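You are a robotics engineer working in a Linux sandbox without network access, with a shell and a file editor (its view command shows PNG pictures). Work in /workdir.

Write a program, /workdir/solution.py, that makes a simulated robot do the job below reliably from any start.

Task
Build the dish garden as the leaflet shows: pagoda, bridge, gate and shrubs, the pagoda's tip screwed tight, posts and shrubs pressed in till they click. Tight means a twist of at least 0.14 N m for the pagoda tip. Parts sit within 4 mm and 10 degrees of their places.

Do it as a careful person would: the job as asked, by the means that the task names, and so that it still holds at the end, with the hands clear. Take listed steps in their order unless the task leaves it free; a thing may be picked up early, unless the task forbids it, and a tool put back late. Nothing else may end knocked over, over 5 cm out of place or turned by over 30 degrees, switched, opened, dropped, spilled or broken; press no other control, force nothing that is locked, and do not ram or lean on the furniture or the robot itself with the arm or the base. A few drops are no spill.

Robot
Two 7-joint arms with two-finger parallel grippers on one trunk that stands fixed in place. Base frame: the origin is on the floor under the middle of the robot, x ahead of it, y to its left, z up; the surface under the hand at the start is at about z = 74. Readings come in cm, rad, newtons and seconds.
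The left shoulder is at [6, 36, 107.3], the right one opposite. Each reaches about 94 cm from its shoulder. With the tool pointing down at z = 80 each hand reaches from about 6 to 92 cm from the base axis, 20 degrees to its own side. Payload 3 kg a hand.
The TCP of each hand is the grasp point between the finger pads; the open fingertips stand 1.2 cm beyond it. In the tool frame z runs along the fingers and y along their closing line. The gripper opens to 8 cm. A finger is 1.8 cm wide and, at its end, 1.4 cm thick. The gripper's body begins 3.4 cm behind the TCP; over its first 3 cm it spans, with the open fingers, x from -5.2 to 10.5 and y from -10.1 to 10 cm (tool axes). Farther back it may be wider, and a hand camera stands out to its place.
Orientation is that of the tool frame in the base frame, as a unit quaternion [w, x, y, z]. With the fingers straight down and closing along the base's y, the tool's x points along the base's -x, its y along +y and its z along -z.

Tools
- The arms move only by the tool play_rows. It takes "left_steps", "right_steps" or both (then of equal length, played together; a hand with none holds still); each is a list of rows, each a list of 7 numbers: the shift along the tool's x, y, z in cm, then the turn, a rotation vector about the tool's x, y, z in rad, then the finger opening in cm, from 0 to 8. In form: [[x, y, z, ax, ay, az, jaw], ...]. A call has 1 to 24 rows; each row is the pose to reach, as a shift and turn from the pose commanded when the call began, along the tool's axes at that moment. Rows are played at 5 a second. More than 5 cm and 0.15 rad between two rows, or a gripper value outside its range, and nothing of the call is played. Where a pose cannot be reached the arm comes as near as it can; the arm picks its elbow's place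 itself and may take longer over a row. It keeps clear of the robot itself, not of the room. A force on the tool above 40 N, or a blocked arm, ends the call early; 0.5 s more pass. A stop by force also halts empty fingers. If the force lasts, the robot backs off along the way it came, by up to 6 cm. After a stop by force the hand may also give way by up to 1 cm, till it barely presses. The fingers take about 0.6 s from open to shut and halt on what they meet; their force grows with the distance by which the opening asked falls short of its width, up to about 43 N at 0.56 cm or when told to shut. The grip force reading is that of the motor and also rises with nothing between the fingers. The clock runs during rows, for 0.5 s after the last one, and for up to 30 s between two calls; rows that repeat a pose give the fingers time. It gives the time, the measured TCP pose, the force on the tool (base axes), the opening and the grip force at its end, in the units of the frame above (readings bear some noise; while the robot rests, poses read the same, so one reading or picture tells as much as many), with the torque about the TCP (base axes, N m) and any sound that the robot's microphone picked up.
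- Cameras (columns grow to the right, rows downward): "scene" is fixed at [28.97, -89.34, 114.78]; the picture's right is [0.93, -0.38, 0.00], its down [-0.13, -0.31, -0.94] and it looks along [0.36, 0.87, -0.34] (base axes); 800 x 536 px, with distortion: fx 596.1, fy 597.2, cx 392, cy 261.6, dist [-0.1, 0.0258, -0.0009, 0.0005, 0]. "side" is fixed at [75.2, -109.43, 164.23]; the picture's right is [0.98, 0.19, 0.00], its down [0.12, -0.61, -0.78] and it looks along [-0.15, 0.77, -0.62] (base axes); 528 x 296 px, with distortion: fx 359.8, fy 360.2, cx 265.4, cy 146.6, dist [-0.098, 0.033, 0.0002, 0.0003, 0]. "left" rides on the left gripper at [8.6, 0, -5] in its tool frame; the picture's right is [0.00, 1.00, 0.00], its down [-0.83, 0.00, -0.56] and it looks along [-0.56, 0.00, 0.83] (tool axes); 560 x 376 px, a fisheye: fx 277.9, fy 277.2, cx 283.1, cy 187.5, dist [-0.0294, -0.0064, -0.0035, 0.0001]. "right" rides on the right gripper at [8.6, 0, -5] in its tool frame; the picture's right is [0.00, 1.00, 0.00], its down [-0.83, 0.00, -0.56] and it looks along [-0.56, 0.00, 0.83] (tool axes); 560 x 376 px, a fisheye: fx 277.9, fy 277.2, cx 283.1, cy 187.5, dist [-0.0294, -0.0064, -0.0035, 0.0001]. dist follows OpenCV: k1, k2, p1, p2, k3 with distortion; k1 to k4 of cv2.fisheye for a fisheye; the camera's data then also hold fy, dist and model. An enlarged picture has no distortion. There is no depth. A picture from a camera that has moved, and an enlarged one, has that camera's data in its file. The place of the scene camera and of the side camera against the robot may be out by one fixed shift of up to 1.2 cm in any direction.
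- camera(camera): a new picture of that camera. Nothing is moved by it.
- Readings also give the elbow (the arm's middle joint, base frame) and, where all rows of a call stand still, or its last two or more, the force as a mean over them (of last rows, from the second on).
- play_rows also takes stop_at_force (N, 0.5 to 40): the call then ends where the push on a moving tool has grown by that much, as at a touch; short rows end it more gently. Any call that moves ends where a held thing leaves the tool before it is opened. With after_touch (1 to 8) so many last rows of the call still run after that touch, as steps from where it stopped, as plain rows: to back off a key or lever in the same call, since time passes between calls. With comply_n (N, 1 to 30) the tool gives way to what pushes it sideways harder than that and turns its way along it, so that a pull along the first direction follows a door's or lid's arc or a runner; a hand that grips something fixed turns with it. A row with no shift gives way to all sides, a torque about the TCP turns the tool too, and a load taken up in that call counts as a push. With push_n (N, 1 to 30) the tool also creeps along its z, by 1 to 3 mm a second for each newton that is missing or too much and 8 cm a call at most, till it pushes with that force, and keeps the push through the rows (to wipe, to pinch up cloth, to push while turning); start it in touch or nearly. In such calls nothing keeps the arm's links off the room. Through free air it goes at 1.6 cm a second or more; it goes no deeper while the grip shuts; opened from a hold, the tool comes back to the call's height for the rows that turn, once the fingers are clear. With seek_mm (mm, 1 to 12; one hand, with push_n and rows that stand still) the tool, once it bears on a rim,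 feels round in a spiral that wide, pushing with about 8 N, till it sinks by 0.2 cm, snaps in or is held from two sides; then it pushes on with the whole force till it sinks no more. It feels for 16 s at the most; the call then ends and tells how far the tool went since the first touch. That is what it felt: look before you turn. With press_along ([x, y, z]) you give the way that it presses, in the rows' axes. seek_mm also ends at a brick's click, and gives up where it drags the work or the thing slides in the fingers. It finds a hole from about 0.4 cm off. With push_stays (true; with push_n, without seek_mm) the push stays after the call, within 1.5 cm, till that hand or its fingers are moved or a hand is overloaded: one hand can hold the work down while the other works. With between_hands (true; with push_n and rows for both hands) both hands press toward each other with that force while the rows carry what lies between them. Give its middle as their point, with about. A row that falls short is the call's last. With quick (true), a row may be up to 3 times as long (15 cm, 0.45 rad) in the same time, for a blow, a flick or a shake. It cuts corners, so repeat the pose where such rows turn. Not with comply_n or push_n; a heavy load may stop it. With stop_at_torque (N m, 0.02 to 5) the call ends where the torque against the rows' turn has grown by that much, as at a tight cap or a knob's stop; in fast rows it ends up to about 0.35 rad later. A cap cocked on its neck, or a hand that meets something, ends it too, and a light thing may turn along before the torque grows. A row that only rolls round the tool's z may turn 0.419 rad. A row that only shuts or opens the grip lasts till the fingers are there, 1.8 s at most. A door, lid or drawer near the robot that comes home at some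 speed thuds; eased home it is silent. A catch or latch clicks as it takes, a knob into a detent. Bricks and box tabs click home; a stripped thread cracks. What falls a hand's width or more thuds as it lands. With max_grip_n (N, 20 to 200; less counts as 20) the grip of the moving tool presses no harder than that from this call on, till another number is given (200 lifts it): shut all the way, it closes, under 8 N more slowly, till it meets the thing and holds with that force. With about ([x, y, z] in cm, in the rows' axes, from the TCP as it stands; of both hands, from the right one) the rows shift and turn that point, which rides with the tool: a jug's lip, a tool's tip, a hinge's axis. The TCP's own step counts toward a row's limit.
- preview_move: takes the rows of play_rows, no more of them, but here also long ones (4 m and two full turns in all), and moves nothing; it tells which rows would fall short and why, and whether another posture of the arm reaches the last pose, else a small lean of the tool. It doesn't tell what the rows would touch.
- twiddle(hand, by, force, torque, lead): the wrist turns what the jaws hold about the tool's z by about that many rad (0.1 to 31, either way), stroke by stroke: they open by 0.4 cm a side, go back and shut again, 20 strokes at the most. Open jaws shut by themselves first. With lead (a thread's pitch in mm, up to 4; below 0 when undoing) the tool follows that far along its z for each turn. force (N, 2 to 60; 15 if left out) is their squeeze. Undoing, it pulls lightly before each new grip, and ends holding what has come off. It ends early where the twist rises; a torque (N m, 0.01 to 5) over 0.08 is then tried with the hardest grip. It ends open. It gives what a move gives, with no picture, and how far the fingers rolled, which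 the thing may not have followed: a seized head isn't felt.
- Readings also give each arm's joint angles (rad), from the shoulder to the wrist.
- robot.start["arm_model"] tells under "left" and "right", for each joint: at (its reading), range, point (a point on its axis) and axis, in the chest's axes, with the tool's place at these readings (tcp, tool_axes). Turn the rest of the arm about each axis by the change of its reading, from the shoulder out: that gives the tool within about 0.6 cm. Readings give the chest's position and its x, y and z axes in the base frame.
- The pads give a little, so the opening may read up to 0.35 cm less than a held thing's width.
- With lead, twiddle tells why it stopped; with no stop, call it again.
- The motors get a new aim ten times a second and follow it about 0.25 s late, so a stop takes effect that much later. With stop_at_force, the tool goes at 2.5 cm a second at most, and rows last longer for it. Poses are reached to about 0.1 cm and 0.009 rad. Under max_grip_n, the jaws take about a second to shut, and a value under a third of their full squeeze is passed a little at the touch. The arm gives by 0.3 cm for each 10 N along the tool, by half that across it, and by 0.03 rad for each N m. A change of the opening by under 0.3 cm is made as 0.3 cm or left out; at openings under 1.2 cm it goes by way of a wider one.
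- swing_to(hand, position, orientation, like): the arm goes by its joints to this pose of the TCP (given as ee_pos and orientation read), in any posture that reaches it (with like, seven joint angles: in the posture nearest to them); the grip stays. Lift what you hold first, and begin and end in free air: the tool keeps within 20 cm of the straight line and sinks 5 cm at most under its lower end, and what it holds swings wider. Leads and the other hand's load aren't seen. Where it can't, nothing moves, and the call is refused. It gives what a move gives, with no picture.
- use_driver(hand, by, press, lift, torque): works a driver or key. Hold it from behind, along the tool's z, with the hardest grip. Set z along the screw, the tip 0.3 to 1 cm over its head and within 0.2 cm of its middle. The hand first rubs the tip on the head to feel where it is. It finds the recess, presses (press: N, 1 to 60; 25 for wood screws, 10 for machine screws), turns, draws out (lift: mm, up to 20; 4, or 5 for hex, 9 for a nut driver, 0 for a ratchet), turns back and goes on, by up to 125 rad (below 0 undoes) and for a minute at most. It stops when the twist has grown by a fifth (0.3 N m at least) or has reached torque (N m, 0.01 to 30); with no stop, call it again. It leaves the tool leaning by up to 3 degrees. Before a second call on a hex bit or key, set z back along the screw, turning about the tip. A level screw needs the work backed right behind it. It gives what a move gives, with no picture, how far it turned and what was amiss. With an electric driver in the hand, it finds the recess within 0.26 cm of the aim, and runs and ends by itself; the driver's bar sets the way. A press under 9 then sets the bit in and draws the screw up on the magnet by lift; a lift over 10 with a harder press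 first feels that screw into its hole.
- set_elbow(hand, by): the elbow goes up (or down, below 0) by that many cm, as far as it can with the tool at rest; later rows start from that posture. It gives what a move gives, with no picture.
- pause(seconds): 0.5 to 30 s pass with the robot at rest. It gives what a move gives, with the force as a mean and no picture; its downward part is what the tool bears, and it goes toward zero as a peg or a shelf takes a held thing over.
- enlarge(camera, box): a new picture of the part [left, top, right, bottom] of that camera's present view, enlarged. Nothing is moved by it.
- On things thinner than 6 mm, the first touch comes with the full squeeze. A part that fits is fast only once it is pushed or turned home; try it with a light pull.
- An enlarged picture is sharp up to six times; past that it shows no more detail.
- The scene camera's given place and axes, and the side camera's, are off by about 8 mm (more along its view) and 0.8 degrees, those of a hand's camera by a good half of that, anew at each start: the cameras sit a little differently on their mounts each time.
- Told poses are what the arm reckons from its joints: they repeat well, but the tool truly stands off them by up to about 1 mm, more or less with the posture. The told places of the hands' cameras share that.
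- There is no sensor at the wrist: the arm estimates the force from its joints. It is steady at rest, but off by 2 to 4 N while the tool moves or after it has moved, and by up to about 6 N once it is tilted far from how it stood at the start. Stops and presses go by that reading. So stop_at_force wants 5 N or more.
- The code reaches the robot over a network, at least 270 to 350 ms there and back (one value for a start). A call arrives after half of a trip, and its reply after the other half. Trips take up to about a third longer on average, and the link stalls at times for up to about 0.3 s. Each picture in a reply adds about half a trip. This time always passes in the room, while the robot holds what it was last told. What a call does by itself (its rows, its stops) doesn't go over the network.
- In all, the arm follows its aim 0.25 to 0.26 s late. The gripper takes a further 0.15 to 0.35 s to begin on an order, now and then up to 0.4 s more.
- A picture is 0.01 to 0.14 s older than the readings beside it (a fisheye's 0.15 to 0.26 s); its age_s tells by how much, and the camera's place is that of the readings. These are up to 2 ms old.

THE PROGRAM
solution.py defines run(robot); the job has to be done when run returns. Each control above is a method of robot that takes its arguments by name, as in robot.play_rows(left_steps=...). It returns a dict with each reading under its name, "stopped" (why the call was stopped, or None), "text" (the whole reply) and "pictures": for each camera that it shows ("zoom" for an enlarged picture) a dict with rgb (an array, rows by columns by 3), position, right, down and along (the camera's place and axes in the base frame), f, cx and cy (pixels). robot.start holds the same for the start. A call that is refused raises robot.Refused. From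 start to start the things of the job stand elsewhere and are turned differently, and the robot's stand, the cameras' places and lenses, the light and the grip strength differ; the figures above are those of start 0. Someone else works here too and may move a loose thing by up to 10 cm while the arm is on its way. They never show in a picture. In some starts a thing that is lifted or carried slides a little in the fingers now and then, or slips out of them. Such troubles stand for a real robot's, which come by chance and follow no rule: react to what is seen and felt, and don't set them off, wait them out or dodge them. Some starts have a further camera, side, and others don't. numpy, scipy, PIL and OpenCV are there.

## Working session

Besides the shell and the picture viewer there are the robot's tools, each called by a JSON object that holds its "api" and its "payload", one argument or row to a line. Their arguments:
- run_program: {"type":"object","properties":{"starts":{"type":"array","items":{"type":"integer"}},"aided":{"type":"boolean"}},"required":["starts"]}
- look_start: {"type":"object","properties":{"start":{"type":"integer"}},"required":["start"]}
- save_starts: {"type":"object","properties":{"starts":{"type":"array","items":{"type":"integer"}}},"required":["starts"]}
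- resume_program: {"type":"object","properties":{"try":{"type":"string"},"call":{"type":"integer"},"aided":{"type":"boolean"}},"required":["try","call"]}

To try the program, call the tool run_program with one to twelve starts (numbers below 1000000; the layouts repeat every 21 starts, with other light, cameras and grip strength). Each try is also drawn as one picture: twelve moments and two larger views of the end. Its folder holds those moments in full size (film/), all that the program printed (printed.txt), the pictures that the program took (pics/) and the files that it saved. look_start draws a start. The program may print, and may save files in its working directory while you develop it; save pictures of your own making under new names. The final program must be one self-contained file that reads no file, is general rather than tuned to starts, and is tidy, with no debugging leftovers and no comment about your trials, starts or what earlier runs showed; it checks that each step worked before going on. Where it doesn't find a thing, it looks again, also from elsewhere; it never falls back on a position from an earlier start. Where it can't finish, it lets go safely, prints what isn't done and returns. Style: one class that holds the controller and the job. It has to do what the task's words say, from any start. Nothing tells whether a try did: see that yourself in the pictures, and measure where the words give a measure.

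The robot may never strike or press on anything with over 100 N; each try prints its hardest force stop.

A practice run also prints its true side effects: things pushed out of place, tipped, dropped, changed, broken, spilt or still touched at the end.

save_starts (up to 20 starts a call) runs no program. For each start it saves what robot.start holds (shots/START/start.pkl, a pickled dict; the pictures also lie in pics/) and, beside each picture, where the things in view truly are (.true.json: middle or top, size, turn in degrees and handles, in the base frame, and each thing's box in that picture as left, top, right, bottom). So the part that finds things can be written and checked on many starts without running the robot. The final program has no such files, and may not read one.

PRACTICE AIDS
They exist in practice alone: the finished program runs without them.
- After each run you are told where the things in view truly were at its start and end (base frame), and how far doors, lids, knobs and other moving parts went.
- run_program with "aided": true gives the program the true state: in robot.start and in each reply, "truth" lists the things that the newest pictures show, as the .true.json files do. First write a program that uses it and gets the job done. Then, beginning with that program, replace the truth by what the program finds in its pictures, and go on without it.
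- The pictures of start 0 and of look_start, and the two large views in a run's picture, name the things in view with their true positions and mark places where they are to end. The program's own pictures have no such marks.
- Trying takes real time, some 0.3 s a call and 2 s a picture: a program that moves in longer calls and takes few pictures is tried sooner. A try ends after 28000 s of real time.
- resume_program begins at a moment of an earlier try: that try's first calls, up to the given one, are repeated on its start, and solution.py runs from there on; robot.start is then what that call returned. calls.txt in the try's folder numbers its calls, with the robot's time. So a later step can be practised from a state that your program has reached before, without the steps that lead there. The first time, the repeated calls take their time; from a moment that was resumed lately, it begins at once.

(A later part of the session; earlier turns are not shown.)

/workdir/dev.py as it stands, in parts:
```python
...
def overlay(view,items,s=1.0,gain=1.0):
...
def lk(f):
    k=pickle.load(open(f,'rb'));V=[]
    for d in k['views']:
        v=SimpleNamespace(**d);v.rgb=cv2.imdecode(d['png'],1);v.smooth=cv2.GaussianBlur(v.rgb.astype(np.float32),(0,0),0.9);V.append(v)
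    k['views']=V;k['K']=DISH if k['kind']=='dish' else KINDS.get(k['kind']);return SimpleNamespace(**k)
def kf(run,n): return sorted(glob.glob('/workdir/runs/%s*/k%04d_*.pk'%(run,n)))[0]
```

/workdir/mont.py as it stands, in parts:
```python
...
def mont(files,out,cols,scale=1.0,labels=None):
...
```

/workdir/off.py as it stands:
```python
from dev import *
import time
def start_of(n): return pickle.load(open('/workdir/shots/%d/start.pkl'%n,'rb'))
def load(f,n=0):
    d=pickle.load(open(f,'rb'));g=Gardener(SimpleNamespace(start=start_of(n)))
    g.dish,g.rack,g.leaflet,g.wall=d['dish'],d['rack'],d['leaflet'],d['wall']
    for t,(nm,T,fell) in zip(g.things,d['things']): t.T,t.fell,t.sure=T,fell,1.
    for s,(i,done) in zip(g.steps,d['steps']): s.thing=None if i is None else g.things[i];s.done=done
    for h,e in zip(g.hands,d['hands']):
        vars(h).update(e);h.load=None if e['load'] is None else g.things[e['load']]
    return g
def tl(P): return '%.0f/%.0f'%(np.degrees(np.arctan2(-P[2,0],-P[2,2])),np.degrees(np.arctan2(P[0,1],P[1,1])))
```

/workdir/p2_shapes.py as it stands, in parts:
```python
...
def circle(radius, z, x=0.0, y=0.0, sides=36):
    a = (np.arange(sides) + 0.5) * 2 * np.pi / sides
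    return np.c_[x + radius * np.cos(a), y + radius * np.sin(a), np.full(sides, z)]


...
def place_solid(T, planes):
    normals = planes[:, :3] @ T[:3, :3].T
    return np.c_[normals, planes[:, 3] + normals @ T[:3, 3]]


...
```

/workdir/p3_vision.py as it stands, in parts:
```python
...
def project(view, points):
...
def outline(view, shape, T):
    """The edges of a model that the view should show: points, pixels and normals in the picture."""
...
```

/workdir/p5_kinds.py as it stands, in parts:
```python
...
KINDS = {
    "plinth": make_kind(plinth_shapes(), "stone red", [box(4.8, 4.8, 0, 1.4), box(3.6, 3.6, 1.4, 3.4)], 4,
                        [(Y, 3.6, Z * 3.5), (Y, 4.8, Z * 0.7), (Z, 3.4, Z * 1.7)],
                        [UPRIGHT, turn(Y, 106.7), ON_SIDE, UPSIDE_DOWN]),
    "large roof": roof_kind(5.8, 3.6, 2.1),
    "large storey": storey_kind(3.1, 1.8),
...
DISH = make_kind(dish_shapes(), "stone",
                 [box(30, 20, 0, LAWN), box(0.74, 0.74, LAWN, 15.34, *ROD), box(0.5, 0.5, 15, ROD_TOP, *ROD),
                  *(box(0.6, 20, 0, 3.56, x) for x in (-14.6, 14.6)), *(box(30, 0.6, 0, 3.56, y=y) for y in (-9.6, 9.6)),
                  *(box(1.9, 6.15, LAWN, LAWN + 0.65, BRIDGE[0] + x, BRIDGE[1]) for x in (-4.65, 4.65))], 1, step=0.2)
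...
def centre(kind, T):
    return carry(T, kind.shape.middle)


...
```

View /workdir/v/a.png

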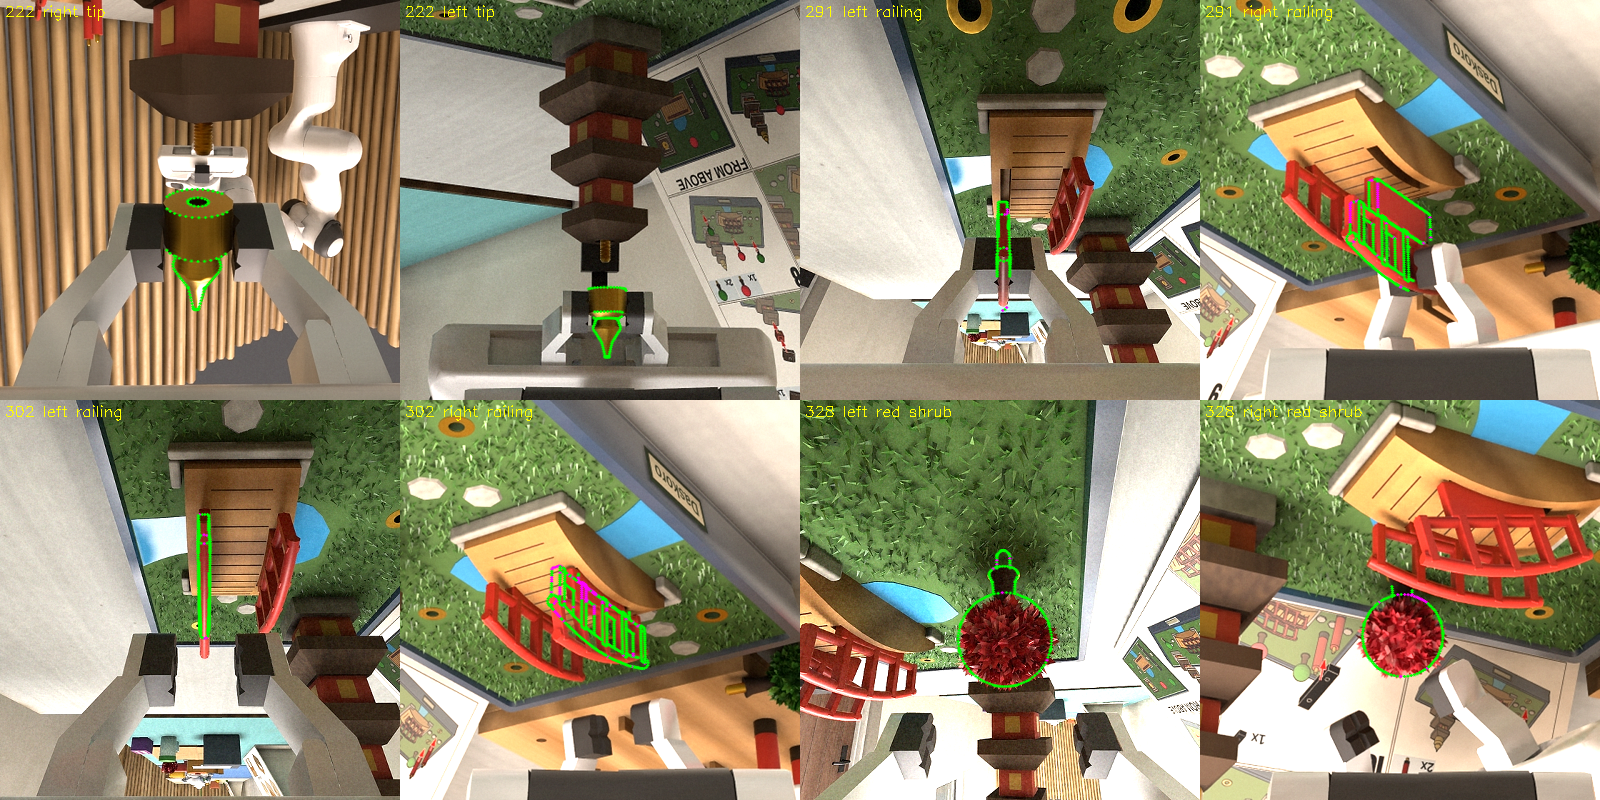

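```bash
cd /workdir && cat > zk.py <<'E'
# zk.py RUN cols size radius n[:viewindex] ... : cropped overlays (part, and base if a state dump is there)
from off import *
run,cols,size,rad=sys.argv[1],int(sys.argv[2]),int(sys.argv[3]),float(sys.argv[4]);ims=[];lab=[]
for a in sys.argv[5:]:
    r=run
    if '@' in a: r,a=a.split('@')
    n,*i=a.split(':');n=int(n);k=lk(kf(r,n))
    st=[f for f in sorted(glob.glob('runs/%s*/s*.pk'%r)) if int(f.split('/s')[-1][:4])<=n]
    for v in ([k.views[int(i[0])]] if i else k.views):
        items=[(k.K.shape,k.T)]
        p=centre(k.K,k.T)-Z*(rad/4);c=project(v,p)[0];s=size/2/(v.fx*rad/np.linalg.norm(p-v.T[:3,3]))
        g=np.clip(120/np.median(v.rgb),1,2.2);im=overlay(v,items,s,g)
        B=getattr(k,'B',None)
        if B is not None:
            K=KINDS['deck'] if k.kind=='railing' else DISH;v.screens=[place_solid(k.T,q) for q in k.K.shape.solids]
            for q in outline(v,K.shape,B).uv: q=(q+.5)*s-.5;cv2.circle(im,(int(q[0]*16),int(q[1]*16)),14,(255,255,0),-1,cv2.LINE_AA,4)
        im=np.pad(im,((size,size),(size,size),(0,0)));u,w=(c*s+size).astype(int);h=size//2
        ims.append(im[w-h:w+h,u-h:u+h]);lab.append('%d %s'%(n,v.name))
mont(ims,'v/a.png',cols,1,lab)
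E
python3 zk.py 034_start1 3 520 5.5 271:1 291:1 302:1 271:0 291:0 279:1
```

```text
(no output)
```

View /workdir/v/a.png

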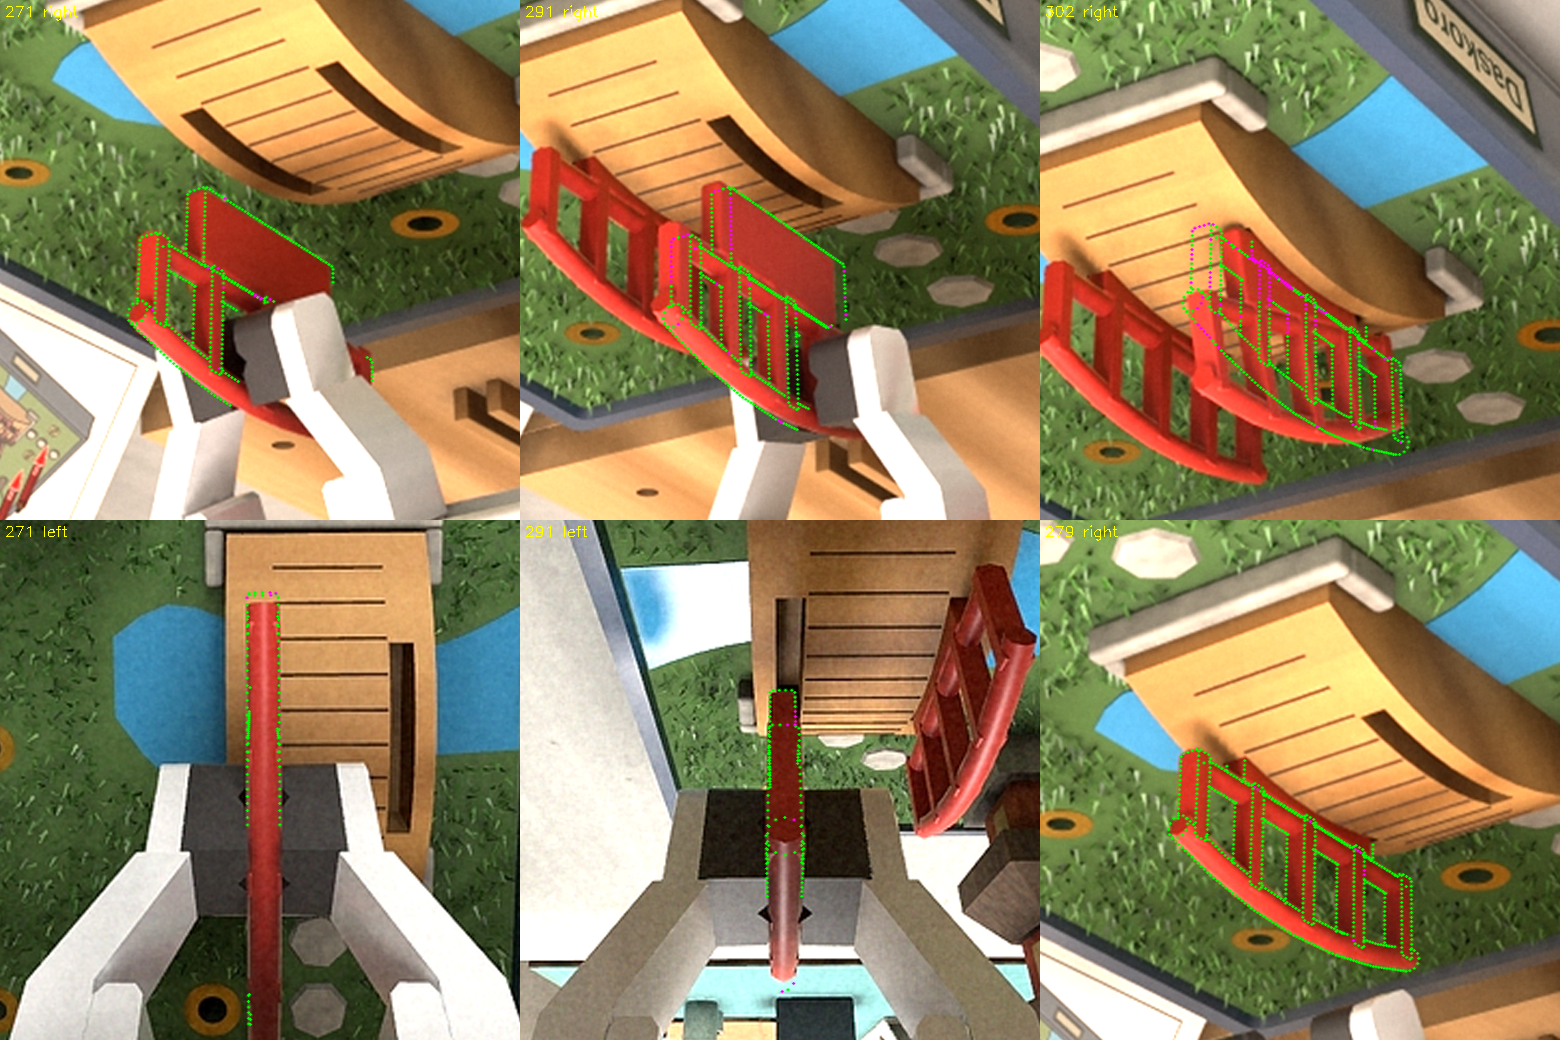

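```bash
cd /workdir && grep -v "ident\|reg \|  plan " runs/034_start6/log.txt | cut -c1-150 | sed -n '/railing plan/,$p' | head -48; grep -h "lower left\|seek left" runs/034_start[246]/log.txt | head -32 | awk '{printf "%s | ", $0}' | tr -s ' '; grep -h "rolled" runs/034_start6/log.txt;  grep -A3 "twiddle" runs/034_start1/text.txt | cut -c1-260 | head -9
```

```text
== #307 t796 railing plan 0.58 left w0.5 15/90 seat 15/88  0.1s
== #307 t796 railing plan 0.33 left w0.5 -28/90 seat -28/-92  0.1s
    confirm #310 railing 1.00 d [ 0.05 -0.05  0.  ] 0.1
    held #315 1.00 w 0.5 d(tool) [ 0.03 -0.03 -0.09] [-0.06 -0.34  0.06]
    held #320 0.98 w 0.5 d(tool) [-0.05  0.04  0.06] [-0.03 -0.03  0.25] l 0.99 r 0.97
      #325 l [69.24 -0.13 82.51] F [ 0.7 -1.5  0.4] w 0.5 | stop | 
      #326 l [69.25 -0.18 82.46] F [-0.3 -0.6 -0.5] w 0.5 | stop | 
    lower left 1.05 [ 0.04 -0.02]
      #327 l [68.96 -0.23 81.54] F [ 0.5 -1.2 -0.4] w 0.5 | it sank and bears again, or is held from two sid |  the left tool went since the first tou
    seek left 0.13 [-0.25 -0.07]
    check #331 0.97 like 0.07 [-0.19 -0.02 -0.15] [-2.61 -0.07 -0.72]
Trying again: the railing does not sit in its place.
  find_parts #355 [('railing', False)]
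== #355 t930 railing plan 0.58 left w0.5 15/90 seat 15/88  0.1s
    confirm #358 railing 0.99 d [0.11 0.1  0.  ] 0.2
    held #363 0.95 w 0.5 d(tool) [ 0.14 -0.01 -0.3 ] [-0.01 -1.59 -0.02]
      LAG #364 left [69.32  1.18 85.08] 0.89 0.9 [ 0.22  0.77  0.3   1.59  0.    0.69 -1.12]
Trying again: the left hand did not get to its place.
      LAG #365 left [69.38  1.22 85.05] 0.87 0.8 [ 0.22  0.78  0.3   1.58  0.    0.69 -1.11]
Trying again: the left hand did not get to its place.
    held #368 0.84 w 0.47 d(tool) [0.32 0.16 0.09] [0.11 2.35 0.07] l 0.92 r 0.81
      #373 l [69.09  1.02 83.43] F [0.7 0.8 3.4] w 0.5 | stop | 
      #374 l [69.02  1.09 83.41] F [ 1.1 -1.2  1.8] w 0.5 | stop | 
    lower left 2.09 [ 0.01 -0.03]
    seek left 2.10 [-0.05 -0.29]
    held #378 0.85 w 0.5 d(tool) [-0.07 -0.01  0.04] [-0.03  0.23  0.02] l 0.90 r 0.85
    held #384 0.85 w 0.5 d(tool) [-0.1  -0.03 -0.  ] [ 0.04 -0.8  -0.01] l 0.93 r 0.83
      #389 l [69.08  1.31 83.43] F [ 0.2 -0.9  0.2] w 0.5 | stop | 
      #390 l [68.97  1.32 83.42] F [ 1.2 -1.3  0.7] w 0.5 | stop | 
    lower left 2.09 [-0.08  0.07]
    seek left 2.05 [0.13 0.3 ]
      LAG #392 left [69.06  1.71 83.4 ] 0.48 1.2 [ 0.17  0.8   0.34  1.6  -0.    0.66 -1.13]
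    held #394 0.87 w 0.5 d(tool) [0.12 0.03 0.01] [0.   1.23 0.06] l 0.92 r 0.85
    held #400 0.85 w 0.5 d(tool) [ 0.06 -0.01 -0.  ] [0.05 0.84 0.03] l 0.91 r 0.84
      #405 l [68.96  1.2  83.42] F [ 1.3 -1.6  1.1] w 0.5 | stop | 
      #406 l [68.98  1.13 83.42] F [-0.1 -1.4  0.5] w 0.5 | stop | 
    lower left 2.08 [-0.05 -0.06]
    seek left 2.08 [0.09 0.16]
    held #410 0.85 w 0.5 d(tool) [ 0.05 -0.01 -0.05] [ 0.    0.68 -0.01] l 0.89 r 0.84
      #415 l [68.95  1.15 83.38] F [ 0.9 -0.8 -0.1] w 0.5 | stop | 
      #416 l [69.05  1.16 83.42] F [-0.6 -0.9 -0.6] w 0.5 | stop | 
    lower left 2.13 [ 0. -0.]
    seek left 2.08 [0.13 0.16]
Trying again: the railing does not go in.
    held #421 0.88 w 0.5 d(tool) [ 0.06 -0.   -0.03] [0.   0.18 0.04] l 0.93 r 0.85
      #426 l [69.03  1.11 83.35] F [0.9 0.1 1.6] w 0.5 | stop | 
      #427 l [69.08  1.09 83.35] F [ 0.6 -0.6  0.4] w 0.5 | stop | 
    lower left 2.08 [ 0.03 -0.01]
 lower left 0.31 [-0.01 -0.06] | lower left 0.04 [ 0.01 -0.04] | lower left 0.02 [-0. -0.07] | lower left -0.02 [ 0.01 -0.01] | lower left 0.04 [-0.02 0.01] | lower left -0.01 [-0.01 -0.02] | lower left 0.12 [ 0.01 -0.01] | lower left -0.03 [0. 0.03] | lower left 3.84 [0.03 0.02] | lower left -0.02 [-0.01 -0.01] | lower left -0.06 [-0.02 -0.02] | lower left -0.03 [0.01 0.01] | lower left -0.08 [-0.02 -0.03] | lower left 0.33 [ 0.04 -0. ] | lower left -0.02 [-0.01 -0.01] | lower left 0.04 [0.01 0.01] | lower left 0.06 [ 0.03 -0.03] | lower left 0.01 [-0. 0.01] | lower left 0.00 [-0.01 -0. ] | lower left 0.04 [-0.05 -0.06] | lower left -0.03 [0.05 0.03] | lower left 1.05 [ 0.04 -0.02] | seek left 0.13 [-0.25 -0.07] | lower left 2.09 [ 0.01 -0.03] | seek left 2.10 [-0.05 -0.29] | lower left 2.09 [-0.08 0.07] | seek left 2.05 [0.13 0.3 ] | lower left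 2.08 [-0.05 -0.06] | seek left 2.08 [0.09 0.16] | lower left 2.13 [ 0. -0.] | seek left 2.08 [0.13 0.16] | lower left 2.08 [ 0.03 -0.01] |       #281 r [75.12 -9.65 91.29] F [0.1 0.  0.3] w 3.44 |  |  fingers rolled: 16.406
      #282 r [75.14 -9.64 91.26] F [-1.6  0.7  0.9] w 3.41 | the twist at the wrist rose to the torque |  fingers rolled: 2.618
#236 twiddle {'hand': 'right', 'by': 25, 'force': 15, 'torque': 0.19, 'lead': 1.0}
t: 639.1
left_ee_pos: [44.03, 33.9, 102.03]
left_orientation: [0.271, 0.455, 0.835, -0.149]
--
#237 twiddle {'hand': 'right', 'by': 25, 'force': 15, 'torque': 0.19, 'lead': 1.0}
t: 660.1
left_ee_pos: [44.03, 33.9, 102.03]
left_orientation: [0.271, 0.455, 0.835, -0.149]
```

```bash
cd /workdir && ls && wc -l p*.py x_log.py && cat p1_*.py p2_*.py
```

```text
ba.py
ba2.py
build.py
dev.py
dishviews.pkl
eye0.pkl
lib0.py
m1.py
m2.py
m3.py
m4.py
mont.py
off.py
old
ortho.py
p1_geometry.py
p2_shapes.py
p3_vision.py
p4_arm.py
p5_kinds.py
p6_finder.py
p7_job.py
pics
pr.sh
runs
shots
sk.py
solution.py
start0
sub.py
t1.py
t2.py
t3.py
t4.py
t5.py
t6.py
t7.py
t8.py
t_clear.py
tr.py
v
x_a.py
x_b.py
x_const.py
x_core.py
x_g.py
x_h.py
x_kin.py
x_log.py
x_survey.py
zk.py
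  103 p1_geometry.py
  154 p2_shapes.py
  197 p3_vision.py
  169 p4_arm.py
  167 p5_kinds.py
  212 p6_finder.py
  660 p7_job.py
   95 x_log.py
 1757 total
"""Build the dish garden: pagoda, bridge, shrubs and gate, in the leaflet's order.

Lengths are in cm. A pose is a 4 x 4 matrix. Things are found by their colour and then measured by
fitting their known edges to the pictures of the hand cameras, which are calibrated on the dish.
"""
import itertools
from types import SimpleNamespace

import cv2
import numpy as np
from scipy import ndimage
from scipy.spatial.transform import Rotation

X, Y, Z = np.eye(3)
HANDS = ("left", "right")
TABLE = 74.0

# The dish in its own frame: x runs toward the pagoda's end, y away from the name plate.
LAWN, ROD_TOP = 3.3, 16.92
ROD, BRIDGE = (8.5, 4.0), (-1.0, -3.5)
SHRUB_SOCKETS = ((-2.0, 5.8), (-10.0, 6.0), (10.8, -5.5))
POST_SOCKETS = ((-10.0, -0.4), (-10.0, -6.6))


# ------------------------------------------------------------------------------------ poses

def pose(position=(0, 0, 0), rotvec=(0, 0, 0)):
    T = np.eye(4)
    T[:3, :3] = cv2.Rodrigues(np.asarray(rotvec, float))[0]
    T[:3, 3] = position
    return T


def frame(origin, axes):
    return pose(origin, Rotation.from_matrix(np.array(axes, float).T).as_rotvec())


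def shift(x=0.0, y=0.0, z=0.0):
    return pose((x, y, z))


def turn(axis, degrees):
    return pose(rotvec=np.asarray(axis, float) * np.radians(degrees))


def flat(x, y, z, yaw):
    return pose((x, y, z), Z * np.radians(yaw))


def moved(T, by):
    """The pose T shifted along the axes of its parent frame."""
    return pose(by) @ T


def inv(T):
    out = np.eye(4)
    out[:3, :3] = T[:3, :3].T
    out[:3, 3] = -T[:3, :3].T @ T[:3, 3]
    return out


def carry(T, points):
    return np.asarray(points, float) @ T[:3, :3].T + T[:3, 3]


def rotvec_of(T):
    return Rotation.from_matrix(T[:3, :3]).as_rotvec()


def yaw_of(T):
    return np.degrees(np.arctan2(T[1, 0], T[0, 0]))


def unit(v):
    v = np.asarray(v, float)
    return v / (np.linalg.norm(v, axis=-1, keepdims=True) + 1e-12)


def angle(a, b):
    return np.degrees(np.arccos(np.clip(unit(a) @ unit(b), -1, 1)))


def swing(a, b):
    """The smallest rotation that takes direction a to direction b."""
    return turn(unit(np.cross(a, b)), angle(a, b))


def gap(A, B):
    return np.linalg.norm(A[:3, 3] - B[:3, 3])


def twist(A, B):
    return np.degrees(np.linalg.norm(rotvec_of(inv(A) @ B)))


def blend(A, B, share):
    return pose((B[:3, 3] - A[:3, 3]) * share) @ A @ pose(rotvec=rotvec_of(inv(A) @ B) * share)


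DOWN = turn(Y, 180)
LEAFLET_FACE = shift(z=0.35) @ turn(X, 60.1)


# ----------------------------------------------------------------------------------- shapes
# A shape is a list of edges (two ends, the normals of the two faces beside it, and whether it
# shows only as an outline) with a list of convex solids (face planes) that hide what is behind.

def oblong(width, depth, z, x=0.0, y=0.0):
    return np.array([[x + i * width / 2, y + j * depth / 2, z] for i, j in ((1, -1), (1, 1), (-1, 1), (-1, -1))])


def circle(radius, z, x=0.0, y=0.0, sides=36):
    a = (np.arange(sides) + 0.5) * 2 * np.pi / sides
    return np.c_[x + radius * np.cos(a), y + radius * np.sin(a), np.full(sides, z)]


def loft(rings, creases=None, round_=False):
    """A solid through a stack of convex rings; only the rings in creases are sharp edges."""
    rings = [np.asarray(r, float) for r in rings]
    nexts = [np.roll(r, -1, 0) for r in rings]
    up = unit(np.cross(rings[0][1] - rings[0][0], rings[0][2] - rings[0][1]))
    ends = np.tile(up, (len(rings[0]), 1))
    faces = [-ends] + [unit(np.cross(n - r, s - r)) for r, n, s in zip(rings, nexts, rings[1:])] + [ends]
    edges, solids = [], []
    for k, (ring, after) in enumerate(zip(rings, nexts)):
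        soft = creases is not None and k not in creases
        edges += [(*edge, soft) for edge in zip(ring, after, faces[k], faces[k + 1])]
    for low, high, sides in zip(rings, rings[1:], faces[1:]):
        edges += [(*edge, round_) for edge in zip(low, high, sides, np.roll(sides, 1, 0))]
        solids.append(np.r_[np.c_[sides, (sides * low).sum(1)], [[*-up, -up @ low[0]], [*up, up @ high[0]]]])
    return edges, solids


def block(width, depth, low, high, x=0.0, y=0.0):
    return loft([oblong(width, depth, low, x, y), oblong(width, depth, high, x, y)])


def lathe(profile, creases=None, x=0.0, y=0.0):
    return loft([circle(r, z, x, y) for r, z in profile], creases, round_=True)


def drawn(points, normal=Z, closed=True):
    """Lines on a face: the rim of a hole or the border of a painted patch."""
    points = np.asarray(points, float)
    pairs = list(zip(points, np.roll(points, -1, 0)))
    return [(a, b, normal, normal, False) for a, b in (pairs if closed else pairs[:-1])], []


def placed(T, shape):
    R = T[:3, :3]
    edges = [(carry(T, a), carry(T, b), R @ m, R @ n, soft) for a, b, m, n, soft in shape[0]]
    return edges, [place_solid(T, planes) for planes in shape[1]]


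def place_solid(T, planes):
    normals = planes[:, :3] @ T[:3, :3].T
    return np.c_[normals, planes[:, 3] + normals @ T[:3, 3]]


def model(shapes, step=0.15, rough=()):
    """Points along the edges of some shapes; the outline of the rough ones counts for less."""
    rows, solids = [], []
    for index, (edges, hulls) in enumerate(list(shapes) + list(rough)):
        solids += hulls
        for a, b, m, n, soft in edges:
            count = max(1, int(np.linalg.norm(b - a) / step))
            slack = 0.25 if index >= len(shapes) else 0.0
            rows += [np.r_[a + (b - a) * (i + 0.5) / count, unit(b - a), m, n, soft, slack] for i in range(count)]
    rows = np.array(rows)
    return SimpleNamespace(points=rows[:, :3], along=rows[:, 3:6], face_a=rows[:, 6:9], face_b=rows[:, 9:12],
                           soft=rows[:, 12] > 0, slack=rows[:, 13], solids=solids,
                           middle=(rows[:, :3].min(0) + rows[:, :3].max(0)) / 2)


def storey_shapes(width, low, high):
    side, half = width / 2 + 0.02, 0.175 * width
    sill, top = low + 0.15 * (high - low), low + 0.75 * (high - low)
    pane = drawn([[side, -half, sill], [side, half, sill], [side, half, top], [side, -half, top]], X)
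    return [block(width, width, low, high), drawn(oblong(0.88, 0.88, high)), drawn(oblong(0.88, 0.88, low), -Z),
            *(placed(turn(Z, 90 * k), pane) for k in range(4))]


def plinth_shapes():
    return [block(4.8, 4.8, 0, 1.4), drawn(oblong(0.88, 0.88, 0), -Z), *storey_shapes(3.6, 1.4, 3.4)]


def roof_shapes(width, ridge, height):
    rings = [oblong(width, width, 0), oblong(width, width, 0.9), oblong(ridge, ridge, height)]
    return [loft(rings), drawn(oblong(0.88, 0.88, height)), drawn(oblong(0.88, 0.88, 0), -Z)]


def tip_shapes():
    return [lathe([(1.08, 0), (1.08, 1.3), (0.59, 1.6)], (0, 1)), drawn(circle(0.337, 0, sides=16), -Z),
            lathe([(0.59, 1.6), (0.77, 2.1), (0.286, 2.84), (0.097, 3.61)], (3,))]


def deck_shapes():
    def top(x):
        return 2.4 - 1.32 * (x / 5) ** 2
    side = np.array([[-5, 0, 0], [5, 0, 0], *([x, 0, top(x)] for x in np.linspace(5, -5, 15))])
    span = np.linspace(-2.385, 2.385, 7)
    ends = [drawn([[x, -2.5, 0], [x, 2.5, 0], [x, 2.5, 1.08], [x, -2.5, 1.08]], X * np.sign(x)) for x in (-5, 5)]
    slots = [drawn([[x, y - 0.28, top(x)] for x in span] + [[x, y + 0.28, top(x)] for x in span[::-1]])
             for y in (-1.7, 1.7)]
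    return [loft([side + [0, y, 0] for y in (2.5, -2.5)], round_=True), *ends, *slots]


def railing_shapes():
    def arch(x):
        return 3.92 - 0.56 * (x / 3.9) ** 2
    def rail(radius, points):
        return loft([circle(radius, 0, sides=12)[:, [2, 0, 1]] + p for p in points], (0, len(points) - 1), True)
    return [block(4.6, 0.45, 0, 1.7), rail(0.22, [[-3.6, 0, 1.83], [3.6, 0, 1.83]]),
            rail(0.24, [[x, 0, arch(x)] for x in np.linspace(-4.05, 4.05, 7)]),
            *(block(0.38, 0.44, 1.6, arch(x), x) for x in (-3.6, -1.8, 0, 1.8, 3.6))]


def post_shapes():
    return [lathe([(0.26, -1.2), (0.4, -1.03), (0.4, 0)], (0, 2)), lathe([(0.765, 0), (0.765, 1.0)]),
            lathe([(0.745, 1.0), (0.745, 6.63)]), lathe([(0.3, 6.63), (0.3, 7.53), (0.16, 7.73)], (0, 2))]


def shrub_shapes():
    return [lathe([(0.17, -1.2), (0.3, -1.02), (0.3, 0)], (0, 2)),
            lathe([(0.655, 0), (0.52, 0.35), (0.47, 0.8), (0.48, 1.3)], (0,))]


def crown_shapes():
    return [lathe([(1.9 * np.sin(a), 3.1 - 1.9 * np.cos(a)) for a in np.radians(np.arange(15, 180, 15))], ())]


def lintel_shapes():
    holes = [drawn(circle(0.363, z, x, sides=16), n) for x in (-3.1, 3.1) for z, n in ((0, -Z), (1.4, Z))]
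    return [block(10.4, 2.0, 0, 1.4), *holes]


def dish_shapes():
    shapes = [drawn(oblong(29.82, 19.82, 3.56)), drawn(oblong(28.6, 18.6, 3.56))]
    for spots, radii in ((SHRUB_SOCKETS, (0.75, 0.313)), (POST_SOCKETS, (0.85, 0.426))):
        shapes += [drawn(circle(r, LAWN, x, y, 20)) for x, y in spots for r in radii]
    for i in (-1, 1):
        shapes.append(block(0.45, 6.15, LAWN, LAWN + 0.65, BRIDGE[0] + i * 5.36, BRIDGE[1]))
        shapes += [block(1.48, 0.45, LAWN, LAWN + 0.65, BRIDGE[0] + i * 4.4, BRIDGE[1] + j * 2.85) for j in (-1, 1)]
    stud = [(0.293, 15.54), (0.293, ROD_TOP - 0.1), (0.2, ROD_TOP)]
    return shapes + [block(0.74, 0.74, LAWN, 15.34, *ROD), lathe(stud, (2,), *ROD)]


def leaflet_shapes():
    lines = [drawn([[x, 0.83, 0], [x, 27.17, 0]], closed=False) for x in np.linspace(-20.04, 20.04, 5)]
    lines += [drawn([[-20.04, y, 0], [20.04, y, 0]], closed=False) for y in np.linspace(0.83, 27.17, 4)]
    return [placed(LEAFLET_FACE, shape) for shape in (block(42.2, 30.15, -0.3, 0, y=15.075), *lines)]


def rack_shapes():
    return [block(21.05, 20.4, 0, 1.95), *(drawn(circle(0.32, 1.95, x, 7.28, 12)) for x in (-7.23, 0, 7.23))]
```

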